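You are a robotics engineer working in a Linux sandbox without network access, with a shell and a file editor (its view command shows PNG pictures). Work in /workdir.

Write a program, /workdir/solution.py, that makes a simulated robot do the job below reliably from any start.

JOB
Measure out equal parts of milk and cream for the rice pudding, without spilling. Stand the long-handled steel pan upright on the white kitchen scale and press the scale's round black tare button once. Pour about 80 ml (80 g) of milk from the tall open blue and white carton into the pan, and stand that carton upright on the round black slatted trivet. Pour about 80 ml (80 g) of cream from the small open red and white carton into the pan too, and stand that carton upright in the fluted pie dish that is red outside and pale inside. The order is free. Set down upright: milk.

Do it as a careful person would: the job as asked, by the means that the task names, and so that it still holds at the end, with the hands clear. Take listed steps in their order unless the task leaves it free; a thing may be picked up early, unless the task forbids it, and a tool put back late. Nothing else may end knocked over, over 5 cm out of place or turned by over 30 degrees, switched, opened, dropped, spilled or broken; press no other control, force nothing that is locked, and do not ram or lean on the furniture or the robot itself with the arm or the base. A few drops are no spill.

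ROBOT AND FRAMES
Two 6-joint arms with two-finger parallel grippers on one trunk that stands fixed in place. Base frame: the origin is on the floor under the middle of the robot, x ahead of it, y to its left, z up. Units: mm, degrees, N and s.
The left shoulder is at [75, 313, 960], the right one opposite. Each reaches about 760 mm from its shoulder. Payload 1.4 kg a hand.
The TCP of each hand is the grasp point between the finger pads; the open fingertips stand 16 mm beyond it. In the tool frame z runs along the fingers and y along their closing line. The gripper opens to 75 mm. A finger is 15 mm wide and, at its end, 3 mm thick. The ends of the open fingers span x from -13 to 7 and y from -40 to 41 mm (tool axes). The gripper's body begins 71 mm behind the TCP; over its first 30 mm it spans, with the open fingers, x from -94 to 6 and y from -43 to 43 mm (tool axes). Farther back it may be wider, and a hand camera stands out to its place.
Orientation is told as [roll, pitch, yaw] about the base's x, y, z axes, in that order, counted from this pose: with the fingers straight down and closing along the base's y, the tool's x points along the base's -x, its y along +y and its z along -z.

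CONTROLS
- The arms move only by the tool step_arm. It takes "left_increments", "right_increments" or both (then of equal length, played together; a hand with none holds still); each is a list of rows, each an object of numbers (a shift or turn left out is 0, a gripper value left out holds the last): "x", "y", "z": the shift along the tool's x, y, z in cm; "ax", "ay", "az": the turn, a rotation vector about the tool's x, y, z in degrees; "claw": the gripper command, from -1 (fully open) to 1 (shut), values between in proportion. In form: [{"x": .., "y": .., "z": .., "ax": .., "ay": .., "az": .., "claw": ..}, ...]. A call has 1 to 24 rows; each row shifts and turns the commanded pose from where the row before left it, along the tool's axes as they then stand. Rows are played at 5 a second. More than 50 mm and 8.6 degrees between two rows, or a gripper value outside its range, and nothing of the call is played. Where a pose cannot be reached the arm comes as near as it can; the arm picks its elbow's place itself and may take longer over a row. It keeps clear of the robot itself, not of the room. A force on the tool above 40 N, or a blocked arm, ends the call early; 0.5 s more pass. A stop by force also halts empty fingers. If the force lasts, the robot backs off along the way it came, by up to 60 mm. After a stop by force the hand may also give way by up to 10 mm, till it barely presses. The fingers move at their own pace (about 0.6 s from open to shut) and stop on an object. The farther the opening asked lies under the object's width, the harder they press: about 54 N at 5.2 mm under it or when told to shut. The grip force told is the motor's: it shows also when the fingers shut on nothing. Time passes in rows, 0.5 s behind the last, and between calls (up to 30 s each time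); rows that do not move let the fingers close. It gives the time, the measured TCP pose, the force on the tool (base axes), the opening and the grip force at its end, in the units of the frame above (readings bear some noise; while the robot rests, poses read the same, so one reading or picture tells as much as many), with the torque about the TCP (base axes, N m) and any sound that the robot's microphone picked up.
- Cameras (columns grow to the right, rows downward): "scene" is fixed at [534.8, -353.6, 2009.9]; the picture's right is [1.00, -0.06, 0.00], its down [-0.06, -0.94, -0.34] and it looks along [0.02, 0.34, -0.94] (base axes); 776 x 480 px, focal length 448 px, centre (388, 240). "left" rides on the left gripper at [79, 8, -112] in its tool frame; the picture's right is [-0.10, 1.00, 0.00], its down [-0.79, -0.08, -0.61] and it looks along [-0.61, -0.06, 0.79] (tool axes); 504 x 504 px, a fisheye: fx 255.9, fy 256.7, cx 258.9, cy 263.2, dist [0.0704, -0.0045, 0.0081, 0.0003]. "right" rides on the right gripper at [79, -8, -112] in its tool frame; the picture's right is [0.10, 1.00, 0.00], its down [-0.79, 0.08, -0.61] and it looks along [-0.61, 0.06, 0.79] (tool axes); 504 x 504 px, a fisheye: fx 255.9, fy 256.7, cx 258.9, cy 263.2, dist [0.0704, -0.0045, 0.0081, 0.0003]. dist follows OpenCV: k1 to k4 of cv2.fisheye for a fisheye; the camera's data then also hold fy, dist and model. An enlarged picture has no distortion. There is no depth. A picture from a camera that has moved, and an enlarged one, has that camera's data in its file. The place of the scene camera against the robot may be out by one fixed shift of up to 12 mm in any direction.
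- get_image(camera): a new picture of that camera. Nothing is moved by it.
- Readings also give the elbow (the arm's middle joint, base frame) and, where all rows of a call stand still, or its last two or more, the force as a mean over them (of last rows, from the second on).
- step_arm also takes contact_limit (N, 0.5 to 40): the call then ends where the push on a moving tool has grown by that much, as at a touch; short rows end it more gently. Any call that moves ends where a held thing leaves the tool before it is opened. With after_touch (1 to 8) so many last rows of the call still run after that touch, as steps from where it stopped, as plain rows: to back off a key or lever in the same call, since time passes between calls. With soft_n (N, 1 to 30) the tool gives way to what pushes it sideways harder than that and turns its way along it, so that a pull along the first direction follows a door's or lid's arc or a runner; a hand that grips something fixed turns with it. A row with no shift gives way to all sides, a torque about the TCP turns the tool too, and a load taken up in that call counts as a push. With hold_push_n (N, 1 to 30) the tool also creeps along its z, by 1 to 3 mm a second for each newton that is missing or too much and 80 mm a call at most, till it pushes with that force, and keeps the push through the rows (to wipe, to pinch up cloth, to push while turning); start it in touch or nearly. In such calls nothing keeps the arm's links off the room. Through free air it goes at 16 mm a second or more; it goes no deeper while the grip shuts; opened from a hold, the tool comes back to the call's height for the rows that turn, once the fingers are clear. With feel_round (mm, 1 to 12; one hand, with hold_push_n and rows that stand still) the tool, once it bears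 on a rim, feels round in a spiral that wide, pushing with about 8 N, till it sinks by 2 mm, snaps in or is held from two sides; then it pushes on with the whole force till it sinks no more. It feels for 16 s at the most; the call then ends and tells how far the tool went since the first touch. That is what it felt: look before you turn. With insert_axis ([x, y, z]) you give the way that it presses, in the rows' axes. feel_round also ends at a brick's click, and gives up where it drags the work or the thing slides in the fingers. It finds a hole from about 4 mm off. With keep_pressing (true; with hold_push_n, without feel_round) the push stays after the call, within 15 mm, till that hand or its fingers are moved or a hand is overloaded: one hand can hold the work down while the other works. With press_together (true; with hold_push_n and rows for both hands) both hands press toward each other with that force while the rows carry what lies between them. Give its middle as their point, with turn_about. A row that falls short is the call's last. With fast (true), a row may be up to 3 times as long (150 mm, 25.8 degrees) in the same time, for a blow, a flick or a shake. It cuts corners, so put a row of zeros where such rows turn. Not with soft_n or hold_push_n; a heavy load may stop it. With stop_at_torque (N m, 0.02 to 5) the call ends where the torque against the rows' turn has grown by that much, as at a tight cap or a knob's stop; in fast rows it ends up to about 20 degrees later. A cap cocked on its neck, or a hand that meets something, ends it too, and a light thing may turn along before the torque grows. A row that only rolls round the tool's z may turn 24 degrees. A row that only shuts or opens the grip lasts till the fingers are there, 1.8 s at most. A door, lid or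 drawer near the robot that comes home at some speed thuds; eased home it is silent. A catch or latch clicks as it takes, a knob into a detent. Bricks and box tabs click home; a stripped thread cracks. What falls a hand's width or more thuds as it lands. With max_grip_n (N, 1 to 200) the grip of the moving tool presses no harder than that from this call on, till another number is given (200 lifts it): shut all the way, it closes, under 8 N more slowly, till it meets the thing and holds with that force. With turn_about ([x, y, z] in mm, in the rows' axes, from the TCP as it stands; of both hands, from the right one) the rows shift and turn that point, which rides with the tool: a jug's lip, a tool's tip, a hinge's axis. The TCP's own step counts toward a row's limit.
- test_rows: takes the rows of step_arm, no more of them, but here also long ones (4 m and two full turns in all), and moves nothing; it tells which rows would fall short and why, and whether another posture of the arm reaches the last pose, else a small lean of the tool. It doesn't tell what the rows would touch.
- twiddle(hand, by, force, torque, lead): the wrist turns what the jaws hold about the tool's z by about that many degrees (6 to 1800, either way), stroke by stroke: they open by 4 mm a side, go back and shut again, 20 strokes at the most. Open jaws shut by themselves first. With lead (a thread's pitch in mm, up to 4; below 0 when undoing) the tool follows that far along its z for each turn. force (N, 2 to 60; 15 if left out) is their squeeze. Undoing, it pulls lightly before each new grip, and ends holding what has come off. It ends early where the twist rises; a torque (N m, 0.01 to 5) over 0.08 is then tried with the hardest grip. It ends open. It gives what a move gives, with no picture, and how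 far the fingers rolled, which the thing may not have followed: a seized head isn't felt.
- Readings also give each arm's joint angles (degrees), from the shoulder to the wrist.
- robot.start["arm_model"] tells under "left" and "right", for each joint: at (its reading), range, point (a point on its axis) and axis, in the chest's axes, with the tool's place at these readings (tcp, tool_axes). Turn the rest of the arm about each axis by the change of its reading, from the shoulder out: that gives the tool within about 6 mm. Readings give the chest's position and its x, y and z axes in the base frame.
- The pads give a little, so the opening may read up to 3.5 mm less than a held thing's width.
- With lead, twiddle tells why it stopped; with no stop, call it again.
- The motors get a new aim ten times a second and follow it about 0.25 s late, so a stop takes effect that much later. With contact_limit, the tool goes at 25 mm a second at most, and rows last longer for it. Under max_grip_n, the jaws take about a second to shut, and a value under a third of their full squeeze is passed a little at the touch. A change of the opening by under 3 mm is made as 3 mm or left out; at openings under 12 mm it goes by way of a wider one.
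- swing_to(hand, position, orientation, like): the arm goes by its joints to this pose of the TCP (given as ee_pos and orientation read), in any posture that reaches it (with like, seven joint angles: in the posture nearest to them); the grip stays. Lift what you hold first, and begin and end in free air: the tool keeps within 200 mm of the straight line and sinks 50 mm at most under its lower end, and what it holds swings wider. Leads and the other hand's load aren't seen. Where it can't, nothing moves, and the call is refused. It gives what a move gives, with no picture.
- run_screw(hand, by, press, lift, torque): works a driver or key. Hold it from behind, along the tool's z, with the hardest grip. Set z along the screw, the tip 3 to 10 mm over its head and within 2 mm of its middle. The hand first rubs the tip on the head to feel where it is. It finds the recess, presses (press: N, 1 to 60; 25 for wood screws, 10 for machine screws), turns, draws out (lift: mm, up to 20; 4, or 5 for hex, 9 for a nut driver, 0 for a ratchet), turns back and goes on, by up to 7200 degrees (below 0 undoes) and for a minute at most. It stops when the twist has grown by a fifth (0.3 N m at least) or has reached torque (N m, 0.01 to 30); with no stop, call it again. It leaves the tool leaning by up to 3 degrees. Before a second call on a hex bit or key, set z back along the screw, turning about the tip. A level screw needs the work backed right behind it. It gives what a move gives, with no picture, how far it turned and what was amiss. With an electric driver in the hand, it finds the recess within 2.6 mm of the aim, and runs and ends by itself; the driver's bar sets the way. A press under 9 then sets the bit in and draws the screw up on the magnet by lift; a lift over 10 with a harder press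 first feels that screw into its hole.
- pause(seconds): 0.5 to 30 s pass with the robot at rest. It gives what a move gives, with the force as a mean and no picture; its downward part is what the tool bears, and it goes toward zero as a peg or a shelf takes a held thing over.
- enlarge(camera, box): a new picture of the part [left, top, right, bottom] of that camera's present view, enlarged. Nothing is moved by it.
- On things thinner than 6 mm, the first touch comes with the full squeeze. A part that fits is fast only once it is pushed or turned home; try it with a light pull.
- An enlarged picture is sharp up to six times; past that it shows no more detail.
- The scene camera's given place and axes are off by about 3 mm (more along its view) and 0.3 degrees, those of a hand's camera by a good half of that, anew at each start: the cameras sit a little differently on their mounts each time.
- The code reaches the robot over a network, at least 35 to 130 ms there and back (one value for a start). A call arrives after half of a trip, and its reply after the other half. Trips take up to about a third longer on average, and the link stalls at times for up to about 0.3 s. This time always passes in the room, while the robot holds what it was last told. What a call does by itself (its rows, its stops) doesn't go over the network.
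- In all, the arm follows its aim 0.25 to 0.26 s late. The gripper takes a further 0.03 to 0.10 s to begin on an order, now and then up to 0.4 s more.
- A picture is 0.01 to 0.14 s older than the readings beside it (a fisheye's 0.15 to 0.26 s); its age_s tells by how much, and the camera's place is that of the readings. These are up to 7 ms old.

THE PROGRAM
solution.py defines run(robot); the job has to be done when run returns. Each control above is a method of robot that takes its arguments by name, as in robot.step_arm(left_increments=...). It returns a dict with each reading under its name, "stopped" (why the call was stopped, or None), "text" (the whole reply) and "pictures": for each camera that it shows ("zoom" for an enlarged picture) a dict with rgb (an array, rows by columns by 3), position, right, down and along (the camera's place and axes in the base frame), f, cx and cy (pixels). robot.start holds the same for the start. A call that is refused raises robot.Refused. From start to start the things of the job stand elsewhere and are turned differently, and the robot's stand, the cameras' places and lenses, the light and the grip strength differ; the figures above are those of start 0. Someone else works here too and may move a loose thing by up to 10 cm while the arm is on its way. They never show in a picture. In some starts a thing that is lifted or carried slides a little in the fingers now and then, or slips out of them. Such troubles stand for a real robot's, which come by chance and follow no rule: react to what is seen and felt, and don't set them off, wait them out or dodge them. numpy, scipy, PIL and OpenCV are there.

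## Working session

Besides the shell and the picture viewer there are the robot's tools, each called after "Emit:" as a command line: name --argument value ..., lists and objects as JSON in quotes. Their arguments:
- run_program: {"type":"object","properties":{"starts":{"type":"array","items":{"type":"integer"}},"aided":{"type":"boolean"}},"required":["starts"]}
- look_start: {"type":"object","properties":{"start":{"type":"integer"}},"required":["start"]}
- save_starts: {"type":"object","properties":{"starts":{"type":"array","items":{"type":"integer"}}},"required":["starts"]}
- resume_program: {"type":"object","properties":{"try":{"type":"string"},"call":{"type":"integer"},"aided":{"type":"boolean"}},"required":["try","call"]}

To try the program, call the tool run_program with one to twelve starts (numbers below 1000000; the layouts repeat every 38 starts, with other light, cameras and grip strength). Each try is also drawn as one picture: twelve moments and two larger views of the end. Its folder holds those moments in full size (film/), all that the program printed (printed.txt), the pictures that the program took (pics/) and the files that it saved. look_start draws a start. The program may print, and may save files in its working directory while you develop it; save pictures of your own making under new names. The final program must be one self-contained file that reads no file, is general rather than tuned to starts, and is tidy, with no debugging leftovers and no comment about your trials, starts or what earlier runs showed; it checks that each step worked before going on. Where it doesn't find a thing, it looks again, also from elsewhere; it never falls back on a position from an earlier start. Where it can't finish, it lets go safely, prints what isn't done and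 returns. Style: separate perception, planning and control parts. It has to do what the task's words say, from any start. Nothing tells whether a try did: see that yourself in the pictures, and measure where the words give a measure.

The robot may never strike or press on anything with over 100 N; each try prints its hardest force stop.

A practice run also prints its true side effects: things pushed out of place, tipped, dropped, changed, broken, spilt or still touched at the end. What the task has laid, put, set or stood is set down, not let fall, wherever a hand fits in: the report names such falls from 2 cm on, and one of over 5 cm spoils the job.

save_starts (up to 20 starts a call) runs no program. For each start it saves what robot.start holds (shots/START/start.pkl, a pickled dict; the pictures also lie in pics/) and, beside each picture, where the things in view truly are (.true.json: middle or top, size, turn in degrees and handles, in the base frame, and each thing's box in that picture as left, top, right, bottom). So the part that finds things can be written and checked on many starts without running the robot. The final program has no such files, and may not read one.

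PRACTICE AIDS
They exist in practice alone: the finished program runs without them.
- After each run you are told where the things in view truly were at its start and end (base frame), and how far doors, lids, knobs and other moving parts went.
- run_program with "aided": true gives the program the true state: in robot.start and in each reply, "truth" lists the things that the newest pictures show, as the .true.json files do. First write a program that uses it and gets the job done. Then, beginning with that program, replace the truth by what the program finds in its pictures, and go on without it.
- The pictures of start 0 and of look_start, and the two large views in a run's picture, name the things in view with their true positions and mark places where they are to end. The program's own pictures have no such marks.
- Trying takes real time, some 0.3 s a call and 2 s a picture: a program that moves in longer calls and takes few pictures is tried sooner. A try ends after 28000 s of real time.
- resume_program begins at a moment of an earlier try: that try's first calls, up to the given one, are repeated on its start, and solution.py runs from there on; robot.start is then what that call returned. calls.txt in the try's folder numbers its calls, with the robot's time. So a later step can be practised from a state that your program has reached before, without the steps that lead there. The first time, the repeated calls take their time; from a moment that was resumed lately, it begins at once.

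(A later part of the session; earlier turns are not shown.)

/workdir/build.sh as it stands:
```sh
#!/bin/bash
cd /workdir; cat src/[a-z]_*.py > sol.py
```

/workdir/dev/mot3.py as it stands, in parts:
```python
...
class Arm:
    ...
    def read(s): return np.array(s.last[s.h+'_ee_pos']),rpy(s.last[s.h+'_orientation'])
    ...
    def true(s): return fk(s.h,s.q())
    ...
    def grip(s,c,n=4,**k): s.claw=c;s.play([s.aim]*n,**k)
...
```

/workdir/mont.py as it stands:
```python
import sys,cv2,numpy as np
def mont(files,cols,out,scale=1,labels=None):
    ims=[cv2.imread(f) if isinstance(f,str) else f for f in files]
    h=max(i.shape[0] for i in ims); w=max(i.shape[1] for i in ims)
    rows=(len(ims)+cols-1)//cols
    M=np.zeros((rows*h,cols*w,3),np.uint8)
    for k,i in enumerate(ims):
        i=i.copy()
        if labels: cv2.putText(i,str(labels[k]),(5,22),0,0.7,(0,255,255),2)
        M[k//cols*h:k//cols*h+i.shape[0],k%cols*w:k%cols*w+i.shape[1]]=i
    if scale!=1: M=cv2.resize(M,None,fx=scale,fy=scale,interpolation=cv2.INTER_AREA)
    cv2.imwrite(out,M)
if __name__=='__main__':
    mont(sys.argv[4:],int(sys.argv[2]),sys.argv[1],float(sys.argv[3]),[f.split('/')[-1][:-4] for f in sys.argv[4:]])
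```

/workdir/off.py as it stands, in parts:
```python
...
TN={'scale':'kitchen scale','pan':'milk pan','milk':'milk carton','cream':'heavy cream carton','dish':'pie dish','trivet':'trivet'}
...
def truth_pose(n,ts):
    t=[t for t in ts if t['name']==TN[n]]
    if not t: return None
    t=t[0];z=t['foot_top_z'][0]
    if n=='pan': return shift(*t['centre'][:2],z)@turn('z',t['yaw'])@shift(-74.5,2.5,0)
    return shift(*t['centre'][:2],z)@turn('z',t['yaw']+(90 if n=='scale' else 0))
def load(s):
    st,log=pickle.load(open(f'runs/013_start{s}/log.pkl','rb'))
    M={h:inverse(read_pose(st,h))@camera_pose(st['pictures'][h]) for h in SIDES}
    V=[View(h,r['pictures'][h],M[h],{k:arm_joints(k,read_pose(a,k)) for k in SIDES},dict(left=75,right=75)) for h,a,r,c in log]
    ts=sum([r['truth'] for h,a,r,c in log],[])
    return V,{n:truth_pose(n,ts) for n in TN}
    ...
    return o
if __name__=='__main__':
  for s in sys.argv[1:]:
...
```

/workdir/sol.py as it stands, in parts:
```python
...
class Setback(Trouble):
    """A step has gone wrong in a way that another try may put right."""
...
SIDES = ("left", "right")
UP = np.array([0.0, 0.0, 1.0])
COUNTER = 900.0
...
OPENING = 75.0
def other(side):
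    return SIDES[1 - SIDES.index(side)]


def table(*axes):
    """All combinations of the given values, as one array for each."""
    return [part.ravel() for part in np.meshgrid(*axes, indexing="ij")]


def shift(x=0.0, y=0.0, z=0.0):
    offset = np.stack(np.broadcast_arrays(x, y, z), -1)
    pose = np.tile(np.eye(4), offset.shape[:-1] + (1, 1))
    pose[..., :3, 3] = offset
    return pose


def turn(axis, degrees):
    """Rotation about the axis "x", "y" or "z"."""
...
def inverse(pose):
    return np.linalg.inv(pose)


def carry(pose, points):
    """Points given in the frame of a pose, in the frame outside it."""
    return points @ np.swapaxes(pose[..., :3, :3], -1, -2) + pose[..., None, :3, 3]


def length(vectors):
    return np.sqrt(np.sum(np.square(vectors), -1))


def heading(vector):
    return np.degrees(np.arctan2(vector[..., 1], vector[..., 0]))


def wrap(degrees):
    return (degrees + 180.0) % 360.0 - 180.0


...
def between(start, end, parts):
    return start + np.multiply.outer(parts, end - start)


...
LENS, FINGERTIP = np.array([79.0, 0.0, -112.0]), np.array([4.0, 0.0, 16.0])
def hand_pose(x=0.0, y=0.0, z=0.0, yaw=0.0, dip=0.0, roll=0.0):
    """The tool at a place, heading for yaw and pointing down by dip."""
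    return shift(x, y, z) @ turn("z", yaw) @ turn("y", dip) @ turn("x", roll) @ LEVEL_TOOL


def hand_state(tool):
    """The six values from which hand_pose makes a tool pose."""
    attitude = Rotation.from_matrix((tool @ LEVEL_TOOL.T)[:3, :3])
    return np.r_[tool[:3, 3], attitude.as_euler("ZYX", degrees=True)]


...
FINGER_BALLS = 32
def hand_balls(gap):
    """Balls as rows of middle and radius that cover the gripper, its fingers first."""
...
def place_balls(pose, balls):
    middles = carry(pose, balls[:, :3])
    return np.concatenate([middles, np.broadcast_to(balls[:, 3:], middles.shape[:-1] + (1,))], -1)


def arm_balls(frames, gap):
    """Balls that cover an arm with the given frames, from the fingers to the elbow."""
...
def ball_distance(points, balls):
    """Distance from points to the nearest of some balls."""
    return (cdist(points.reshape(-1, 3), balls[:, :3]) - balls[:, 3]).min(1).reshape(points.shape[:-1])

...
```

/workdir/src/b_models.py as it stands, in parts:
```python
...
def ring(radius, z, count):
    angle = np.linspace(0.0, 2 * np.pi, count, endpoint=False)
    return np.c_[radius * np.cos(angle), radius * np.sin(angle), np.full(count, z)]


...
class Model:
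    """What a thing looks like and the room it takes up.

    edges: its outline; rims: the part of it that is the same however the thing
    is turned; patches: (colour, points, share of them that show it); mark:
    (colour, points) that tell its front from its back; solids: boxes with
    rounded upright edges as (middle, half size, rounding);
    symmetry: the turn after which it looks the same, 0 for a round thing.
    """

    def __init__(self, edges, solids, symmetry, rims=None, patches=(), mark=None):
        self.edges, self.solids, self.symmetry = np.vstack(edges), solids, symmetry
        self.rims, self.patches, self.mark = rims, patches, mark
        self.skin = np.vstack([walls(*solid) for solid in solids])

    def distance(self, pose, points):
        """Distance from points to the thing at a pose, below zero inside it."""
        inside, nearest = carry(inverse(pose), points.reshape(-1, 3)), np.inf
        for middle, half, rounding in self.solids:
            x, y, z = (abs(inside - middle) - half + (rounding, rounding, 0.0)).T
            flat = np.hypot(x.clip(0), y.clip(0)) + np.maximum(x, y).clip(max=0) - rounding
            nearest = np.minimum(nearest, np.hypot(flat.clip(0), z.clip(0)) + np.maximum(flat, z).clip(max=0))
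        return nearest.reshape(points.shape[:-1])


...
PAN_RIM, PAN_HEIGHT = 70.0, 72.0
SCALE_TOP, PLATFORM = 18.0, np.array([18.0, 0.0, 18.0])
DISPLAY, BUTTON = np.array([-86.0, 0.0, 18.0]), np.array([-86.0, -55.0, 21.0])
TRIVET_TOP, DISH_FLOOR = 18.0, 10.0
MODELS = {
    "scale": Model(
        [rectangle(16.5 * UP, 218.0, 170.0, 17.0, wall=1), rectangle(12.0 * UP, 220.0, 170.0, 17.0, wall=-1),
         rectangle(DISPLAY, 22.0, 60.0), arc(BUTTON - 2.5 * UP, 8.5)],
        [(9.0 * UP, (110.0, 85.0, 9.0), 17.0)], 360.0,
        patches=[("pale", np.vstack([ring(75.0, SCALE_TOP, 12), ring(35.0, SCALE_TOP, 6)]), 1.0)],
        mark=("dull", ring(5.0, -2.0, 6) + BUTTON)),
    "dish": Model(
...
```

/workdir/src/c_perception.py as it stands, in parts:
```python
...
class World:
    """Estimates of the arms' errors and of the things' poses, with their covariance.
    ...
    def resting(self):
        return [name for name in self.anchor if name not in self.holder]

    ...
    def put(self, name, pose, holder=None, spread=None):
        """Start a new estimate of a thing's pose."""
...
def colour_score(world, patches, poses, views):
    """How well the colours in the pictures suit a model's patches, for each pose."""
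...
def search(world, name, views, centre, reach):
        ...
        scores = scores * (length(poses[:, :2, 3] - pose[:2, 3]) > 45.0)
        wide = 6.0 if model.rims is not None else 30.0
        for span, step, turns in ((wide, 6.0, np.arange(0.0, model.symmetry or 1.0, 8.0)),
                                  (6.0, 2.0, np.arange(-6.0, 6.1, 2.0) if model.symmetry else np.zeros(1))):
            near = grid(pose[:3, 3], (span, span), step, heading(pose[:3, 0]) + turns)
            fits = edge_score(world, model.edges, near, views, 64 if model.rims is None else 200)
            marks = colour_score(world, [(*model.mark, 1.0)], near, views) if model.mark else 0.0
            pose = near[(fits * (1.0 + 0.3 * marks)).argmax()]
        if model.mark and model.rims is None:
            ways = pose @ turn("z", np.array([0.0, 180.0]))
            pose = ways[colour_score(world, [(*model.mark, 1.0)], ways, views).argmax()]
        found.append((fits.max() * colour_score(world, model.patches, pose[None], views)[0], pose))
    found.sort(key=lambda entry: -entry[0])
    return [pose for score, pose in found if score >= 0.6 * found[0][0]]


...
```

```bash
cd /workdir && python - <<'E'
p='src/b_models.py';s=open(p).read()
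s=s.replace('''17.0)], 360.0,
        patches=[("pale", np.vstack([ring(75.0, SCALE_TOP, 12), ring(35.0, SCALE_TOP, 6)]), 1.0)],
        mark=("dull", ring(5.0, -2.0, 6) + BUTTON)),''','''17.0)], 180.0, flips=(0.0, 180.0),
        patches=[("pale", np.vstack([ring(75.0, SCALE_TOP, 12), ring(35.0, SCALE_TOP, 6)]), 1.0)]),''')
s=s.replace('''    (colour, points) that tell its front from its back; solids: boxes with
    rounded upright edges as (middle, half size, rounding);
    symmetry: the turn after which it looks the same, 0 for a round thing.''','''    (colour, points) that tell how it is turned; solids: boxes with rounded
    upright edges as (middle, half size, rounding); symmetry: the turn after
    which it looks the same, 0 for a round thing; flips: turns that only a close
    fit tells apart.''')
s=s.replace('patches=(), mark=None):','patches=(), mark=None, flips=(0.0,)):').replace('self.rims, self.patches, self.mark = rims, patches, mark','self.rims, self.patches, self.mark, self.flips = rims, patches, mark, flips')
open(p,'w').write(s)
p='src/c_perception.py';s=open(p).read()
s=s.replace('''        if model.mark and model.rims is None:
            ways = pose @ turn("z", np.array([0.0, 180.0]))
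            pose = ways[colour_score(world, [(*model.mark, 1.0)], ways, views).argmax()]
''','')
s=s.replace('''    return [pose for score, pose in found if score >= 0.6 * found[0][0]]''','''    return [pose @ turn("z", flip) for score, pose in found if score >= 0.6 * found[0][0] for flip in model.flips]''')
open(p,'w').write(s)
E
cat > src/e_planning.py <<'E'


# ---------------------------------------------------------------------------
# Planning
# ---------------------------------------------------------------------------

JOINT_MIN = np.array([-110.0, -75.0, 22.0, -82.0, 8.0, -116.0])
JOINT_MAX = np.array([110.0, 110.0, 165.0, 84.0, 172.0, 116.0])
OWN_GROUND = np.array([(-100.0, -580.0), (450.0, -580.0), (450.0, 580.0), (-100.0, 580.0)])
COLUMNS = np.array([(-20.0, 0.0, 90.0), (60.0, 300.0, 70.0), (60.0, -300.0, 70.0)])
TIGHT, ROOMY, LIFT = 5.0, 30.0, 45.0
TILTS = np.array([0.0, 18.0, 35.0, 50.0, 65.0, 80.0, 92.0, 102.0, 109.0, 116.0, 123.0, 130.0])
TILT_COSTS = np.r_[[np.inf] * 8, 14.0, 6.0, 2.0, 0.0]


def footprints(world):
    """Points of the counter that the job's things show to be free of other things."""
    points = [carry(world.pose(name), MODELS[name].skin) for name in world.resting()]
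    if "scale" in world.anchor:
        points.append(carry(world.pose("scale"), PLATFORM + [(250.0, -40.0, 0.0), (250.0, 40.0, 0.0)]))
    return np.vstack(points)[:, :2]


class Room:
    """All that one arm has to keep clear of.

    ground holds points whose hull is free of unknown things; the arm stays
    over it. neighbour holds the balls of the other arm.
    """

    def __init__(self, world, side, ground, neighbour):
        self.world, self.side, self.neighbour = world, side, neighbour
        self.things = {name: world.pose(name) for name in world.resting()}
        self.fence = ConvexHull(ground).equations

    def balls(self, joints, gap, load=None):
        """The balls of the arm, after those of its load; a load is (name, pose in the tool's frame)."""
        frames = self.world.frames(self.side, joints)
        balls = arm_balls(frames, gap)
        if load:
            skin = np.pad(carry(load[1], MODELS[load[0]].skin), ((0, 0), (0, 1)))
            balls = np.concatenate([place_balls(frames[-1], skin), balls], -2)
        return balls

    def _clearance(self, joints, gap, load, touched):
        balls = self.balls(joints, gap, load)
        points, working = balls[..., :3], len(MODELS[load[0]].skin) if load else FINGER_BALLS
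        fence = -(points[..., :2] @ self.fence[:, :2].T + self.fence[:, 2]).max(-1)
        nearest = np.minimum(fence + 15.0, ball_distance(points, self.neighbour[FINGER_BALLS // 2::]) - 15.0)
        for x, y, radius in COLUMNS:
            nearest[:, :-6] = np.minimum(nearest[:, :-6], length(points[:, :-6, :2] - (x, y)) - radius)
        for name in ("counter", *self.things):
            if load and name == load[0]:
                continue
            gaps = points[..., 2] - COUNTER if name == "counter" else MODELS[name].distance(self.things[name], points)
            if name in touched:
                gaps[:, :working] = np.inf
            nearest = np.minimum(nearest, gaps)
        return (nearest - balls[..., 3]).min(-1)

    def measure(self, tools, gap, load=None, touched=(), whole=0):
        """Clearance in mm and the joints' slack in degrees at tool poses.

        The load, or else the fingers, may touch the things named in touched.
        With whole, paths whose first so many poses are not all in reach are skipped.
        """
        joints = self.world.joints(self.side, tools)
        slack = np.nan_to_num(np.minimum(joints - JOINT_MIN, JOINT_MAX - joints).min(-1), nan=-1.0)
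        usable = slack > 0
        if whole:
            usable &= usable[..., :whole].all(-1, keepdims=True)
        clearance, chosen = np.full(slack.shape, -999.0), joints[usable]
        if len(chosen):
            parts = np.array_split(chosen, len(chosen) // 400 + 1)
            clearance[usable] = np.concatenate([self._clearance(part, gap, load, touched) for part in parts])
        return clearance, slack

    def cost(self, tools, gap, load=None, touched=(), whole=0):
        """How cramped and strained tool poses are; infinite where they are impossible."""
        clearance, slack = self.measure(tools, gap, load, touched, whole)
        cost = ((ROOMY - clearance).clip(0) / 8.0) ** 2 + ((15.0 - slack).clip(0) / 7.0) ** 2
        return np.where(clearance > TIGHT, cost, np.inf)

    def facing(self, point):
        """The heading from this arm's shoulder to a point."""
        return heading(point[:2] - COLUMNS[1 + SIDES.index(self.side), :2])


def span(start, end):
    """The length of a move between hand states, with turns counted by their sweep."""
    return length((end - start) * (1.0, 1.0, 1.0, 3.0, 3.0, 2.0))


def route(room, start, goal, gap, load=None):
    """Hand states from one tool pose to another, joined by straight moves through free room."""
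    ends = np.array([hand_state(start), hand_state(goal)])
    spare = room.measure(np.array([start, goal]), gap, load)[0].clip(-100.0) - 3.0
    random = np.random.default_rng(0)

    def free(states, margin):
        allowed = (spare + 0.2 * length(states[:, None, :3] - ends[:, :3])).min(1).clip(max=margin)
        return room.measure(hand_pose(*states.T), gap, load)[0] >= allowed

    for margin, count in ((ROOMY, 1200), (22.0, 3000), (14.0, 6000)):
        states = between(*ends, random.random(count))
        states[:, :2] += random.uniform(-190.0, 190.0, (count, 2))
        states[:, 2] += random.uniform(-40.0, 120.0 if load else 200.0, count) * random.random(count)
        states[:, 3] += random.uniform(-45.0, 45.0, count)
        states[:, 4] += 0.0 if load else random.uniform(-20.0, 20.0, count)
        states = np.vstack([ends, ends + (0, 0, 60, 0, 0, 0), states[free(states, margin + 3.0)][:250]])
        height = (states[:, 2] - ends[:, 2].max()).clip(0) * (1.5 if load else 0.0)
        weights = span(states[:, None], states) + height + height[:, None] + 70.0
        proven = set()
        for _ in range(600):
            distances, before = dijkstra(weights, indices=0, return_predecessors=True)
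            if distances[1] > 1e5:
                break
            chain = [1]
            while chain[0]:
                chain.insert(0, before[chain[0]])
            for a, b in set(zip(chain, chain[1:])) - proven:
                parts = np.linspace(0.0, 1.0, int(span(states[a], states[b]) / 14.0) + 3)[1:]
                if not free(between(states[a], states[b], parts), margin).all():
                    weights[a, b] = weights[b, a] = 1e6
                    break
                proven.add((a, b))
            else:
                return states[chain]
    raise Setback(f"the {room.side} arm finds no free way")


def grips(name):
    """Tool poses in a thing's frame that hold it, and how unwelcome each is.

    The pan is pinched at its rim, away from its handle and its lip. A carton
    is taken by two faces.
    """
    if name == "pan":
        place, hand, dip = table(np.r_[45:226:10, 315], (-1.0, 1.0), (27.0, 38.0, 50.0))
        poses = (turn("z", place + 90.0 * hand) @ shift(0.0, -63.0 * hand, 61.0)
                 @ turn("x", 10.0 * hand) @ hand_pose(dip=dip))
        return poses, (dip - 27.0) / 8.0
    heights = (100.0, 115.0, 130.0) if name == "milk" else (55.0, 68.0, 81.0)
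    face, height, dip = table((0.0, 90.0, 180.0, 270.0), heights, (5.0, 15.0, 25.0, 35.0, 45.0, 55.0))
    return turn("z", face) @ hand_pose(-4.0, 0.0, height, dip=dip), abs(dip - 20.0) / 20.0 + abs(height - heights[1]) / 30.0


def opening(name):
    return 34.0 if name == "pan" else OPENING


def drawn_back(name, tools, stage):
    """A gripping tool drawn back from a thing: at stage 1 it is just clear of it, at 2 well clear."""
    if name == "pan":
        return shift(z=42.0 * np.asarray(stage)) @ tools
    clear = (MODELS[name].width / 2 + 28.0) / length(tools[..., :2, 2])
    return tools @ shift(z=-np.minimum(stage, 1) * clear - 45.0 * np.maximum(np.subtract(stage, 1), 0))


def handling_cost(room, name, poses, held, support, stages):
    """The cost of taking a thing from each pose, or of leaving it there."""
    tools = (poses @ inverse(held))[:, None]
    carried = room.cost(shift(z=np.array([0.0, LIFT])) @ tools, MODELS[name].width, (name, held), support, 2)
    cost, things = carried.max(1), room.things
    for k in np.flatnonzero(np.isfinite(cost)):
        room.things = {**things, name: poses[k]}
        cost[k] = max(cost[k], room.cost(drawn_back(name, tools[k], stages), opening(name), None, (name,)).max())
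    room.things = things
    return cost


def plan_stand(room, name, held, stand):
    """The cost of standing a held thing on its stand, and its pose there in the stand's frame."""
    base = room.things[stand]
    if stand == "scale":
        yaw = np.arange(-70.0, 71.0, 7.0)
        poses, unwelcome = shift(*PLATFORM) @ turn("z", yaw), (yaw / 22.0) ** 2
    else:
        azimuth, offset = table(room.facing(base[:3, 3]) + np.arange(-75.0, 76.0, 12.5),
                                (0.0, 20.0, 35.0, 48.0) if stand == "dish" else (0.0, 12.0, 24.0))
        azimuth -= heading(base[:3, 0])
        poses = (turn("z", azimuth) @ shift(-offset, 0.0, DISH_FLOOR if stand == "dish" else TRIVET_TOP)
                 @ turn("z", -heading(inverse(held)[:3, 2])))
        unwelcome = (offset / (28.0 if stand == "dish" else 14.0)) ** 2
    costs = unwelcome + handling_cost(room, name, base @ poses, held, ("counter", stand), np.array([0.0, 1.0, 1.5]))
    return costs.min(), poses[costs.argmin()]


def pouring(name, pan, way, tilts):
    """Poses of a carton tilted over the pan; way is (heading of the pour, the carton's spin, lip's height)."""
    model, (direction, spin, height) = MODELS[name], way
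    attitude, angle = turn("z", direction) @ turn("y", tilts), np.radians(tilts)
    lowest = model.lip[2] * np.cos(angle) + (0.55 * model.width - model.lip[0]) * np.sin(angle)
    z = np.maximum(PAN_HEIGHT + height + 0.8 * (90.0 - tilts).clip(0.0, 55.0), lowest + LIFT - 10.0)
    before = 18.0 + 3.0 * (35.0 - tilts).clip(0.0)
    lip = shift(*pan[:3, 3]) @ turn("z", direction) @ shift(-before, 0.0, z) @ turn("z", -direction)
    return lip @ attitude @ shift(*-model.lip) @ turn("z", spin)


def plan_pours(room, name, held):
    """Ways to pour from a held carton as (cost, way, greatest tilt), the best first."""
    model, pan = MODELS[name], room.things["pan"]
    direction, twist, height = table(np.arange(0.0, 360.0, 12.0), (-90.0, -60.0, -35.0, 0.0, 35.0, 60.0, 90.0),
                                     (40.0, 52.0, 66.0, 82.0))
    ways = np.c_[direction, twist - heading(inverse(held)[:3, 2]), height]
    cartons = pouring(name, pan, ways.T[:, :, None], TILTS)
    tools = cartons @ inverse(held)
    costs = room.cost(tools, model.width, (name, held), (), np.isinf(TILT_COSTS).sum() + 1)
    likely = np.isfinite(costs[:, 2])
    lips = cartons[likely] @ turn("z", -ways[likely, 1:2]) @ shift(*model.lip)
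    stream = carry(inverse(tools[likely]), lips[..., None, :3, 3] - np.outer(np.arange(0.0, 120.0, 8.0), UP))
    wetting = ball_distance(stream, hand_balls(model.width)).min(-1) + 99.0 * (TILTS < 45.0)
    costs[likely] += np.where(wetting > 6.0, ((20.0 - wetting).clip(0) / 6.0) ** 2, np.inf)
    costs = np.maximum.accumulate(costs, axis=1) + TILT_COSTS + ((height[:, None] - 40.0) / 16.0) ** 2
    best = costs.min(1)
    return [(best[k], ways[k], TILTS[costs[k].argmin()]) for k in best.argsort() if np.isfinite(best[k])]


def plan_grip(room, name, stand, pour):
    """The cost of the grip that best serves to take a thing, pour from it and stand it; and that grip."""
    poses, costs = grips(name)
    start, support = room.things[name][None], ("counter", stand) if room.things[name][2, 3] > COUNTER + 5 else ("counter",)
    costs += [handling_cost(room, name, start, inverse(grip), support, np.array([0.0, 1.0, 2.0]))[0] for grip in poses]
    best = np.inf, None
    for k in costs.argsort():
        cost, held = costs[k], inverse(poses[k])
        if cost < best[0] and stand:
            cost += plan_stand(room, name, held, stand)[0]
        if cost < best[0] and pour:
            cost += min([way[0] for way in plan_pours(room, name, held)], default=np.inf)
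        if cost < best[0]:
            best = cost, poses[k]
    return best


def plan_press(room):
    """The cost of pressing the tare button, and the tool's pose for it in the scale's frame."""
    scale = room.things["scale"]
    yaw, dip = table(np.arange(-90.0, 91.0, 10.0), (40.0, 48.0, 55.0, 62.0))
    poses = hand_pose(*BUTTON, yaw, dip) @ shift(*-FINGERTIP)
    tools = shift(z=np.array([0.0, 30.0, 70.0])) @ (scale @ poses)[:, None]
    costs = room.cost(tools, 0.0, None, ("counter", "scale")).max(1) + ((dip - 55.0) / 10.0) ** 2
    costs += (wrap(yaw + heading(scale[:3, 0]) - room.facing(scale[:3, 3])) / 30.0) ** 2
    return costs.min(), poses[costs.argmin()]


def viewpoints(room, target, rises, blockers=None):
    """Tool poses from which the hand's camera has a clear sight of a point, the best first.

    rises are the sight's angles over the counter; blockers are balls to keep
    the arm and the sight clear of.
    """
    azimuth, rise, distance, twist, dip = table(np.arange(-105.0, 106.0, 15.0), rises, (270.0, 330.0, 400.0, 470.0),
                                                (-25.0, 0.0, 25.0), (-5.0, 15.0))
    eyes = target - distance[:, None] * hand_pose(yaw=azimuth, dip=rise)[:, :3, 2]
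    tools = hand_pose(*eyes.T, azimuth + twist, (rise + dip).clip(max=75.0)) @ shift(*-LENS)
    costs = room.cost(tools, OPENING)
    tools, eyes, costs, rise, distance = (a[costs < 6.0] for a in (tools, eyes, costs, rise, distance))
    rays = between(target, eyes, np.linspace(0.1, 1.0, 25))
    sight = ball_distance(rays, room.neighbour).min(0)
    for name, pose in room.things.items():
        if MODELS[name].distance(pose, target[None])[0] > 10.0:
            sight = np.minimum(sight, MODELS[name].distance(pose, rays).min(0))
    if blockers is not None and len(tools):
        balls = room.balls(room.world.joints(room.side, tools), OPENING)
        sight = np.minimum(sight, ball_distance(rays, blockers).min(0))
        costs[(ball_distance(balls[..., :3], blockers) - balls[..., 3]).min(1) < 45.0] = np.inf
    costs += ((45.0 - sight).clip(0) / 8.0) ** 2 + (distance / np.sin(np.radians(rise)) / 350.0) ** 2
    chosen = []
    for k in costs.argsort():
        if costs[k] < 22.0 and all(length(eyes[k] - eyes[j]) > 90.0 for j in chosen):
            chosen.append(k)
    return list(tools[chosen])
E
python - <<'E'
p='/workdir/src/b_models.py';s=open(p).read()
s=s.replace('''    fit tells apart.
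    """
''','''    fit tells apart.
    """

    width = 7.4
''')
open(p,'w').write(s)
E
./build.sh
cat > plan0.py <<'E'
from off import *
import json
def things(s):
    ts=sum([json.load(open(f'shots/{s}/pics/000_{c}.true.json'))['things'] for c in('scene','left','right')],[])
    T={n:truth_pose(n,ts) for n in TN}
    if T['scale'] is None:
        b=[t for t in ts if 'tare' in t['name']][0]['centre'];T['scale']=shift(b[0]+86,b[1]+55,900)
    return T
PARK={h:np.array([10,-18,76,80,90,0.]) for h in SIDES}
def room(w,h,g): return Room(w,h,g,arm_balls(w.frames(other(h),PARK[other(h)]),75))
if __name__=='__main__':
  for s in sys.argv[1:]:
    T=things(s);w=World();t0=time.time()
    for n in T: w.put(n,T[n])
    g=np.vstack([OWN_GROUND,footprints(w)]);o=s
    for n,st,h in(('pan','scale','left'),('milk','trivet','left'),('cream','dish','right')):
        r=room(w,h,g);c,G=plan_grip(r,n,st,n!='pan');o+=f' | {n} {c:.1f}'
        if G is None:
            if n=='pan': w.put(n,T['scale']@shift(*PLATFORM))
            o+=' pickonly %.1f'%plan_grip(r,n,None,False)[0];continue
        hs=hand_state(T[n]@G);o+=' h%.0f y%.0f d%.0f'%(hs[2]-900,hs[3],hs[4]);held=inverse(G)
        if n!='pan':
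            c,way,mx=plan_pours(r,n,held)[0];o+=' P%.1f dir%.0f tw%.0f H%.0f max%.0f'%(c,way[0],wrap(way[1]+heading(G[:3,2])),way[2],mx)
            tl=pouring(n,w.pose('pan'),way,TILTS[TILTS<=mx])@G;B=r.balls(w.joints(h,tl),60,(n,held)).reshape(-1,4)
            o+=' V%d'%len(viewpoints(Room(w,other(h),g,B[:20]),carry(T['scale'],DISPLAY[None])[0],(30,40,50,60,70),B))
        c,P=plan_stand(r,n,held,st);o+=' S%.1f'%c+(' yaw%.0f'%heading(P[:3,0]) if n=='pan' else ' off%.0f'%length(P[:2,3]));w.put(n,T[st]@P)
        if n=='pan': o+=' press %.1f %.1f'%tuple(plan_press(room(w,k,g))[0] for k in SIDES)
    print(o,'t%.0f'%(time.time()-t0),flush=True)
E
export OMP_NUM_THREADS=1; python plan0.py 13 25 36
```

```text
13 | pan inf pickonly inf | milk 7.1 h130 y24 d5 P5.7 dir276 tw60 H66 max130 V10 S0.0 off0 | cream inf pickonly 0.7 t2
25 | pan inf pickonly inf | milk 14.1 h115 y-12 d5 P13.0 dir240 tw90 H66 max116 V14 S0.0 off0 | cream inf pickonly 0.7 t1
36 | pan inf pickonly inf | milk 6.7 h115 y12 d5 P5.7 dir12 tw-60 H66 max130 V0 S0.0 off0 | cream inf pickonly inf t1
```

```bash
cd /workdir && python - <<'E'
p='/workdir/src/e_planning.py';s=open(p).read()
s=s.replace('''    start, support = room.things[name][None], ("counter", stand) if room.things[name][2, 3] > COUNTER + 5 else ("counter",)
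    costs += [handling_cost(room, name, start, inverse(grip), support, np.array([0.0, 1.0, 2.0]))[0] for grip in poses]
''','''    start, nearby = room.things[name][None], ("counter", *room.things)
    costs += [handling_cost(room, name, start, inverse(grip), nearby, np.array([0.0, 1.0, 2.0]))[0] for grip in poses]
''')
open(p,'w').write(s)
E
./build.sh; cat > plan1.py <<'E'
from plan0 import *
s,n,h=sys.argv[1:4];T=things(s);w=World()
for k in T: w.put(k,T[k])
g=np.vstack([OWN_GROUND,footprints(w)])
if n!='pan': w.put('pan',T['scale']@shift(*PLATFORM))
if n=='cream': w.put('milk',T['trivet']@shift(z=18))
r=room(w,h,g);st=dict(pan='scale',milk='trivet',cream='dish')[n]
for G,u in zip(*grips(n)):
    c=handling_cost(r,n,T[n][None],inverse(G),('counter',*r.things),np.array([0,1,2.]))[0]
    if c<99:
        P=plan_pours(r,n,inverse(G)) if n!='pan' else []
        print(hand_state(T[n]@G)[2:].round(),'%.1f stand %.1f'%(c,plan_stand(r,n,inverse(G),st)[0]),(P[0][0].round(1),P[0][1]+[0,heading(G[:3,2]),0],int(P[0][2])) if P else '')
E
python plan1.py 13 pan left; python plan1.py 13 cream right
```

```text
[961.  40.  27. -11.] 1.3 stand 7.1 
[961.  37.  37. -13.] 0.0 stand 8.7 
[961.  33.  49. -15.] 0.0 stand inf 
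[961.  50.  27. -11.] 1.3 stand 4.6 
[961.  47.  37. -13.] 0.0 stand 5.2 
[961.  43.  49. -15.] 0.0 stand inf 
[961.  60.  27. -11.] 1.3 stand 3.0 
[961.  57.  37. -13.] 0.0 stand 3.0 
[961.  53.  49. -15.] 0.0 stand inf 
[961.  63.  49. -15.] 2.5 stand inf 
[961. -77.  37.  13.] 1.7 stand inf 
[961. -73.  49.  15.] 1.0 stand inf 
[961. -70.  27.  11.] 1.3 stand inf 
[961. -67.  37.  13.] 0.0 stand inf 
[961. -63.  49.  15.] 0.0 stand inf 
[961. -60.  27.  11.] 1.3 stand inf 
[961. -57.  37.  13.] 0.0 stand inf 
[961. -53.  49.  15.] 0.0 stand inf 
[961. -50.  27.  11.] 1.3 stand 8.7 
[961. -47.  37.  13.] 0.0 stand inf 
[961. -43.  49.  15.] 0.0 stand inf 
[961. -40.  27.  11.] 1.3 stand 5.0 
[961. -37.  37.  13.] 0.0 stand 8.7 
[961. -33.  49.  15.] 0.0 stand inf 
[961. -30.  27.  11.] 1.3 stand 3.9 
[961. -27.  37.  13.] 0.0 stand 2.9 
[961. -23.  49.  15.] 0.0 stand inf 
[961. -20.  27.  11.] 1.3 stand 2.3 
[961. -17.  37.  13.] 0.0 stand 1.6 
[961. -13.  49.  15.] 0.0 stand inf 
[961. -10.  27.  11.] 1.3 stand 1.8 
[961.  -7.  37.  13.] 0.0 stand 0.9 
[961.  -3.  49.  15.] 0.0 stand inf 
[961.   0.  27.  11.] 1.3 stand 1.4 
[961.   3.  37.  13.] 0.0 stand 0.1 
[961.   7.  49.  15.] 0.0 stand inf 
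[961.  10.  27.  11.] 1.3 stand 1.3 
[961.  13.  37.  13.] 0.0 stand 0.0 
[961.  17.  49.  15.] 0.0 stand inf 
[961.  20.  27.  11.] 1.3 stand 1.3 
[961.  23.  37.  13.] 0.0 stand 0.0 
[961.  27.  49.  15.] 0.0 stand inf 
[961.  30.  27.  11.] 1.3 stand 1.3 
[961.  33.  37.  13.] 0.0 stand 0.0 
[961.  37.  49.  15.] 0.1 stand inf 
[961.  40.  27.  11.] 1.3 stand 1.3 
[961.  43.  37.  13.] 0.0 stand 0.0 
[961.  50.  27.  11.] 1.3 stand 1.3 
[961.  53.  37.  13.] 3.4 stand 0.0 
[961. -53.  37. -13.] 6.6 stand inf 
[961. -57.  49. -15.] 6.3 stand inf 
[955. -29.  25.   0.] 4.5 stand 8.0 
[955. -29.  35.  -0.] 6.0 stand 9.1 
[955. -29.  45.   0.] 8.6 stand inf 
[968. -29.  25.   0.] 0.6 stand 2.8 
[968. -29.  35.  -0.] 1.4 stand 3.3 
[968. -29.  45.   0.] 3.5 stand inf 
[968. -29.  55.   0.] 5.9 stand inf 
[981. -29.  15.   0.] 3.6 stand 2.1 
[981. -29.  25.   0.] 0.0 stand 1.3 
[981. -29.  35.  -0.] 0.3 stand 2.1 
[981. -29.  45.   0.] 0.9 stand inf 
[981. -29.  55.   0.] 1.1 stand inf 
[955.  61.  25.   0.] 4.5 stand 8.0 
[955.  61.  35.  -0.] 6.0 stand 9.1 
[955.  61.  45.   0.] 8.6 stand inf 
[968.  61.  25.   0.] 0.6 stand 2.8 
[968.  61.  35.  -0.] 1.4 stand 3.3 
[981.  61.  15.  -0.] 3.7 stand 2.1 
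[981.  61.  25.   0.] 0.1 stand 1.3 
[981.  61.  35.  -0.] 1.8 stand 2.1 
```

```bash
cd /workdir && cat > plan2.py <<'E'
from plan0 import *
s='13';n='cream';h='right';T=things(s);w=World()
for k in T: w.put(k,T[k])
g=np.vstack([OWN_GROUND,footprints(w)]);w.put('pan',T['scale']@shift(*PLATFORM));w.put('milk',T['trivet']@shift(z=18))
r=room(w,h,g);np.set_printoptions(precision=0)
for ht,dip in((68,25),(81,25),(81,15)):
  G=hand_pose(-4,0,ht,dip=dip);held=inverse(G)
  for d,tw in((120,-90),(140,-90),(100,-60),(160,-90)):
    way=(d,tw,52);C=pouring(n,w.pose('pan'),way,TILTS);c,sl=r.measure(C@G,53,(n,held))
    lips=C@turn('z',-tw)@shift(*MODELS[n].lip);st=carry(inverse(C@G),lips[:,None,:3,3]-np.outer(np.arange(0,120,8.),UP))
    print(ht,dip,d,tw,c,sl,ball_distance(st,hand_balls(53)).min(-1))
E
python plan2.py
```

```text
68 25 120 -90 [  24.   12.   -3.   13.   15.   13.   11.    4.   -0. -999. -999. -999.] [ 51.  58.  63.  65.  53.  37.  24.  13.   5.  -2. -10. -17.] [16. -1. -2.  1.  2.  2.  5.  8. 10. 11. 10. 11.]
68 25 140 -90 [  29.   12.   -3.   13.   15.   13.   11.    4.   -0.   -4. -999. -999.] [  7.  41.  58.  61.  48.  35.  24.  15.   9.   3.  -4. -10.] [16. -1. -2.  1.  2.  2.  5.  8. 10. 11. 10. 11.]
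68 25 100 -60 [  25.    4.   -8.    9.   12.   20.   21.   23.   22.   20.   16. -999.] [ 53.  55.  44.  40.  39.  39.  35.  28.  24.  14.   2. -12.] [17.  1.  9. 14. 17. 18. 19. 20. 20. 21. 21. 22.]
68 25 160 -90 [-999. -999.   -7.   -3.    5.    7.   11.    4.   -0.   -4.   -7. -999.] [-1. -1. 44. 51. 43. 33. 25. 18. 13.  8.  3. -2.] [16. -1. -2.  1.  2.  2.  5.  8. 10. 11. 10. 11.]
81 25 120 -90 [  24.   13.   -3.   15.   20.   15.   10.    1.   -5. -999. -999. -999.] [ 48.  56.  61.  63.  53.  37.  24.  13.   5.  -3. -10. -17.] [16.  0.  0. -2. -2.  4.  3.  2.  2.  3.  5.  7.]
81 25 140 -90 [-999.   13.   -3.   15.   20.   15.   10.    1.   -5.  -10. -999. -999.] [ -1.  40.  58.  61.  49.  35.  24.  15.   9.   2.  -4. -10.] [16.  0.  0. -2. -2.  4.  3.  2.  2.  3.  5.  7.]
81 25 100 -60 [  25.    4.   -8.    9.   12.   21.   21.   21.   17.   15.    9. -999.] [ 53.  52.  40.  36.  35.  35.  34.  27.  23.  15.   3. -12.] [17.  4.  6. 11. 12. 15. 17. 17. 17. 17. 18. 18.]
81 25 160 -90 [-999. -999.   -7.   -3.    5.    7.   10.    1.   -5.  -10.  -15. -999.] [-1. -1. 44. 52. 44. 33. 25. 17. 12.  8.  3. -2.] [16.  0.  0. -2. -2.  4.  3.  2.  2.  3.  5.  7.]
81 15 120 -90 [  24.   13.   -3.   15.   18.   13.   10.    3.   -2. -999. -999. -999.] [ 63.  69.  65.  59.  51.  36.  24.  14.   6.  -1.  -8. -15.] [16.  0. -2.  2.  3.  7. 11. 12. 12. 13. 14. 16.]
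81 15 140 -90 [  29.   13.   -3.   15.   18.   13.   10.    3.   -2.   -6. -999. -999.] [ 33.  52.  61.  61.  49.  35.  24.  15.   9.   2.  -4. -10.] [16.  0. -2.  2.  3.  7. 11. 12. 12. 13. 14. 16.]
81 15 100 -60 [  25.    4.   -8.    9.   12.   21.   21.   24.   25.   23.   20. -999.] [50. 65. 56. 52. 50. 48. 39. 31. 24. 17.  8. -1.] [17.  4.  6. 13. 18. 20. 21. 23. 23. 24. 24. 24.]
81 15 160 -90 [-999.  -11.   -7.   -3.    5.    7.   10.    3.   -2.   -6.  -10. -999.] [-1. 20. 38. 40. 42. 34. 24. 17. 11.  6.  1. -5.] [16.  0. -2.  2.  3.  7. 11. 12. 12. 13. 14. 16.]
```

```bash
cd /workdir && python - <<'E'
p='/workdir/src/e_planning.py';s=open(p).read()
s=s.replace('''    z = np.maximum(PAN_HEIGHT + height + 0.8 * (90.0 - tilts).clip(0.0, 55.0), lowest + LIFT - 10.0)
    before = 18.0 + 3.0 * (35.0 - tilts).clip(0.0)
''','''    z = np.maximum(PAN_HEIGHT + height + np.interp(tilts, (50.0, 70.0, 90.0), (42.0, 14.0, 0.0)), lowest + LIFT - 10.0)
    before = np.interp(tilts, (0.0, 50.0, 90.0), (135.0, 32.0, 18.0))
''').replace('99.0 * (TILTS < 45.0)','99.0 * (TILTS < 60.0)')
open(p,'w').write(s)
E
./build.sh; export OMP_NUM_THREADS=1; (python plan0.py $(seq 0 18) > v/o1.txt 2>&1 &  python plan0.py $(seq 19 37) > v/o2.txt 2>&1; wait); cat v/o1.txt v/o2.txt
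```

```text
0 | pan 1.4 h61 y33 d37 S0.0 yaw0 press 0.6 0.5 | milk 4.3 h115 y-35 d5 P3.3 dir276 tw60 H66 max130 V11 S0.0 off0 | cream 8.5 h81 y5 d25 P6.5 dir324 tw60 H66 max123 V3 S1.3 off20 t2
1 | pan 1.4 h61 y33 d37 S0.0 yaw0 press 0.6 0.6 | milk 4.3 h115 y-18 d5 P3.3 dir276 tw60 H66 max130 V10 S0.0 off0 | cream inf pickonly 2.6 t1
2 | pan 1.4 h61 y33 d37 S0.0 yaw0 press 0.6 0.5 | milk 4.3 h115 y-25 d5 P3.3 dir276 tw60 H66 max130 V11 S0.0 off0 | cream 8.5 h81 y22 d25 P6.5 dir324 tw60 H66 max123 V3 S1.3 off20 t2
3 | pan 1.4 h61 y33 d37 S0.0 yaw0 press 0.6 0.9 | milk 4.9 h130 y19 d5 P3.3 dir264 tw60 H66 max130 V10 S0.0 off0 | cream inf pickonly 3.3 t1
4 | pan inf pickonly 1.3 | milk 19.6 h115 y13 d5 P18.6 dir24 tw-90 H66 max109 V0 S0.0 off0 | cream 14.9 h68 y-14 d35 P6.2 dir288 tw35 H52 max123 V0 S4.6 off48 t1
5 | pan 3.1 h61 y3 d37 S1.6 yaw28 press 0.6 1.5 | milk 4.3 h115 y12 d5 P3.3 dir276 tw60 H66 max130 V9 S0.0 off0 | cream 8.5 h81 y-16 d25 P6.5 dir324 tw60 H66 max123 V3 S1.3 off20 t2
6 | pan 1.4 h61 y33 d37 S0.0 yaw0 press 0.6 0.5 | milk 4.3 h115 y-6 d5 P3.3 dir276 tw60 H66 max130 V11 S0.0 off0 | cream 8.5 h81 y3 d25 P6.5 dir324 tw60 H66 max123 V3 S1.3 off20 t2
7 | pan inf pickonly 1.3 | milk 14.1 h115 y23 d5 P13.0 dir240 tw90 H66 max116 V13 S0.0 off0 | cream inf pickonly 0.7 t1
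8 | pan 1.4 h61 y33 d37 S0.0 yaw0 press 0.6 0.5 | milk 4.3 h115 y1 d5 P3.3 dir276 tw60 H66 max130 V11 S0.0 off0 | cream 8.5 h81 y21 d25 P6.5 dir324 tw60 H66 max123 V3 S1.3 off20 t1
9 | pan 1.4 h61 y33 d37 S0.0 yaw0 press 0.6 0.5 | milk 4.3 h115 y8 d5 P3.3 dir276 tw60 H66 max130 V11 S0.0 off0 | cream 20.0 h68 y-5 d35 P12.5 dir312 tw60 H66 max116 V2 S4.3 off35 t1
10 | pan 1.4 h61 y33 d37 S0.0 yaw0 press 0.6 0.5 | milk 4.3 h115 y-36 d5 P3.3 dir276 tw60 H66 max130 V11 S0.0 off0 | cream 8.5 h81 y17 d25 P6.5 dir324 tw60 H66 max123 V3 S1.3 off20 t2
11 | pan 2.7 h61 y20 d27 S1.3 yaw0 press 2.5 0.5 | milk 7.3 h115 y-29 d5 P6.3 dir252 tw60 H66 max123 V17 S0.0 off0 | cream 19.3 h68 y-15 d35 P12.4 dir312 tw60 H66 max116 V2 S3.3 off35 t1
12 | pan 1.4 h61 y33 d37 S0.0 yaw0 press 0.6 0.5 | milk 4.3 h115 y25 d5 P3.3 dir276 tw60 H66 max130 V10 S0.0 off0 | cream 8.5 h81 y22 d25 P6.5 dir324 tw60 H66 max123 V3 S1.3 off20 t1
13 | pan 1.4 h61 y33 d37 S0.0 yaw0 press 0.6 0.5 | milk 4.7 h130 y24 d5 P3.3 dir24 tw-60 H66 max130 V0 S0.0 off0 | cream 8.5 h81 y-29 d25 P6.5 dir324 tw60 H66 max123 V3 S1.3 off20 t2
14 | pan 1.4 h61 y33 d37 S0.0 yaw0 press 0.6 0.5 | milk 4.3 h115 y-27 d5 P3.3 dir264 tw60 H66 max130 V11 S0.0 off0 | cream 6.4 h81 y-38 d25 P4.5 dir108 tw-35 H66 max130 V9 S1.3 off20 t2
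15 | pan 2.7 h61 y20 d27 S1.3 yaw0 press 2.5 0.5 | milk 7.3 h115 y21 d5 P6.3 dir252 tw60 H66 max123 V16 S0.0 off0 | cream 8.3 h68 y-2 d25 P4.7 dir300 tw35 H52 max130 V0 S2.8 off35 t2
16 | pan 1.4 h61 y33 d37 S0.0 yaw0 press 0.5 0.5 | milk 4.3 h115 y-19 d5 P3.3 dir276 tw60 H66 max130 V13 S0.0 off0 | cream 9.9 h68 y-17 d25 P6.4 dir324 tw60 H66 max123 V2 S2.8 off35 t1
17 | pan 1.4 h61 y33 d37 S0.0 yaw0 press 0.6 0.6 | milk 4.3 h115 y0 d5 P3.3 dir276 tw60 H66 max130 V9 S0.0 off0 | cream 8.5 h81 y49 d25 P6.5 dir324 tw60 H66 max123 V3 S1.3 off20 t1
18 | pan 1.4 h61 y33 d37 S0.0 yaw0 press 0.6 0.5 | milk 4.6 h130 y17 d5 P3.3 dir24 tw-60 H66 max130 V0 S0.0 off0 | cream 8.5 h81 y39 d25 P6.5 dir324 tw60 H66 max123 V3 S1.3 off20 t2
19 | pan 1.4 h61 y33 d37 S0.0 yaw0 press 0.6 0.5 | milk 4.3 h115 y-24 d5 P3.3 dir276 tw60 H66 max130 V11 S0.0 off0 | cream 8.5 h81 y-33 d25 P6.5 dir324 tw60 H66 max123 V3 S1.3 off20 t2
20 | pan 2.7 h61 y20 d27 S1.3 yaw0 press 2.5 0.5 | milk 7.3 h115 y-13 d5 P6.3 dir252 tw60 H66 max123 V15 S0.0 off0 | cream 8.3 h68 y24 d25 P4.7 dir300 tw35 H52 max130 V0 S2.8 off35 t2
21 | pan 1.4 h61 y33 d37 S0.0 yaw0 press 0.6 0.5 | milk 4.3 h115 y20 d5 P3.3 dir276 tw60 H66 max130 V11 S0.0 off0 | cream 8.5 h81 y11 d25 P6.5 dir324 tw60 H66 max123 V3 S1.3 off20 t2
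22 | pan 1.4 h61 y33 d37 S0.0 yaw0 press 0.6 0.5 | milk 4.3 h115 y-23 d5 P3.3 dir276 tw60 H66 max130 V11 S0.0 off0 | cream 8.5 h81 y-57 d25 P6.5 dir324 tw60 H66 max123 V3 S1.3 off20 t2
23 | pan 1.5 h61 y33 d37 S0.1 yaw7 press 0.6 0.5 | milk 4.6 h130 y10 d5 P3.3 dir24 tw-60 H66 max130 V0 S0.0 off0 | cream 8.5 h81 y15 d25 P6.5 dir324 tw60 H66 max123 V3 S1.3 off20 t2
24 | pan 1.4 h61 y33 d37 S0.0 yaw0 press 0.6 0.5 | milk 4.3 h115 y10 d5 P3.3 dir276 tw60 H66 max130 V10 S0.0 off0 | cream 8.5 h81 y40 d25 P6.5 dir324 tw60 H66 max123 V3 S1.3 off20 t2
25 | pan inf pickonly 1.3 | milk 14.1 h115 y-12 d5 P13.0 dir240 tw90 H66 max116 V14 S0.0 off0 | cream inf pickonly 0.7 t1
26 | pan 1.4 h61 y33 d37 S0.0 yaw0 press 0.5 1.2 | milk 4.3 h115 y-20 d5 P3.3 dir276 tw60 H66 max130 V12 S0.0 off0 | cream 9.9 h68 y78 d25 P6.3 dir96 tw-60 H52 max123 V9 S2.8 off35 t2
27 | pan 1.4 h61 y43 d37 S0.0 yaw0 press 0.4 0.5 | milk 4.3 h115 y9 d5 P3.3 dir12 tw-60 H66 max130 V1 S0.0 off0 | cream 7.2 h68 y-26 d25 P3.7 dir312 tw35 H52 max130 V0 S2.8 off35 t2
28 | pan 1.4 h61 y33 d37 S0.0 yaw0 press 0.6 0.5 | milk 4.3 h115 y1 d5 P3.3 dir276 tw60 H66 max130 V11 S0.0 off0 | cream 8.5 h81 y-21 d25 P6.5 dir324 tw60 H66 max123 V3 S1.3 off20 t1
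29 | pan 1.5 h61 y28 d37 S0.2 yaw0 press 2.2 0.5 | milk 4.3 h115 y-5 d5 P3.3 dir264 tw60 H66 max130 V14 S0.0 off0 | cream 9.4 h81 y-35 d15 P3.1 dir324 tw60 H66 max130 V3 S2.1 off35 t2
30 | pan inf pickonly 1.3 | milk 14.1 h115 y-4 d5 P13.0 dir240 tw90 H66 max116 V13 S0.0 off0 | cream inf pickonly 0.7 t1
31 | pan 1.9 h61 y13 d37 S0.5 yaw14 press 0.6 0.5 | milk 4.3 h115 y1 d5 P3.3 dir12 tw-60 H66 max130 V0 S0.0 off0 | cream 12.9 h68 y30 d25 P3.6 dir312 tw35 H52 max130 V0 S2.8 off35 t2
32 | pan 1.4 h61 y33 d37 S0.0 yaw0 press 0.6 0.5 | milk 4.3 h115 y-22 d5 P3.3 dir276 tw60 H66 max130 V10 S0.0 off0 | cream 8.5 h81 y-36 d25 P6.5 dir324 tw60 H66 max123 V3 S1.3 off20 t2
33 | pan 1.4 h61 y33 d37 S0.0 yaw0 press 0.6 0.5 | milk 4.3 h115 y-3 d5 P3.3 dir276 tw60 H66 max130 V10 S0.0 off0 | cream 15.0 h68 y-3 d25 P5.4 dir324 tw60 H66 max123 V3 S2.8 off35 t1
34 | pan 1.4 h61 y33 d37 S0.0 yaw0 press 0.6 0.5 | milk 4.3 h115 y-12 d5 P3.3 dir276 tw60 H66 max130 V8 S0.0 off0 | cream 8.5 h81 y46 d25 P6.5 dir324 tw60 H66 max123 V3 S1.3 off20 t2
35 | pan 1.5 h61 y23 d37 S0.0 yaw0 press 0.6 1.0 | milk 4.3 h115 y3 d5 P3.3 dir276 tw60 H66 max130 V9 S0.0 off0 | cream 8.5 h81 y-2 d25 P6.5 dir324 tw60 H66 max123 V3 S1.3 off20 t1
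36 | pan 1.4 h61 y33 d37 S0.0 yaw0 press 0.4 1.1 | milk 4.3 h115 y12 d5 P3.3 dir12 tw-60 H66 max130 V2 S0.0 off0 | cream inf pickonly inf t1
37 | pan 2.7 h61 y20 d27 S1.3 yaw0 press 2.5 0.5 | milk 8.6 h130 y-65 d5 P6.6 dir36 tw-60 H66 max123 V0 S0.0 off0 | cream 8.3 h68 y-32 d25 P4.7 dir300 tw35 H52 max130 V0 S2.8 off35 t2
```

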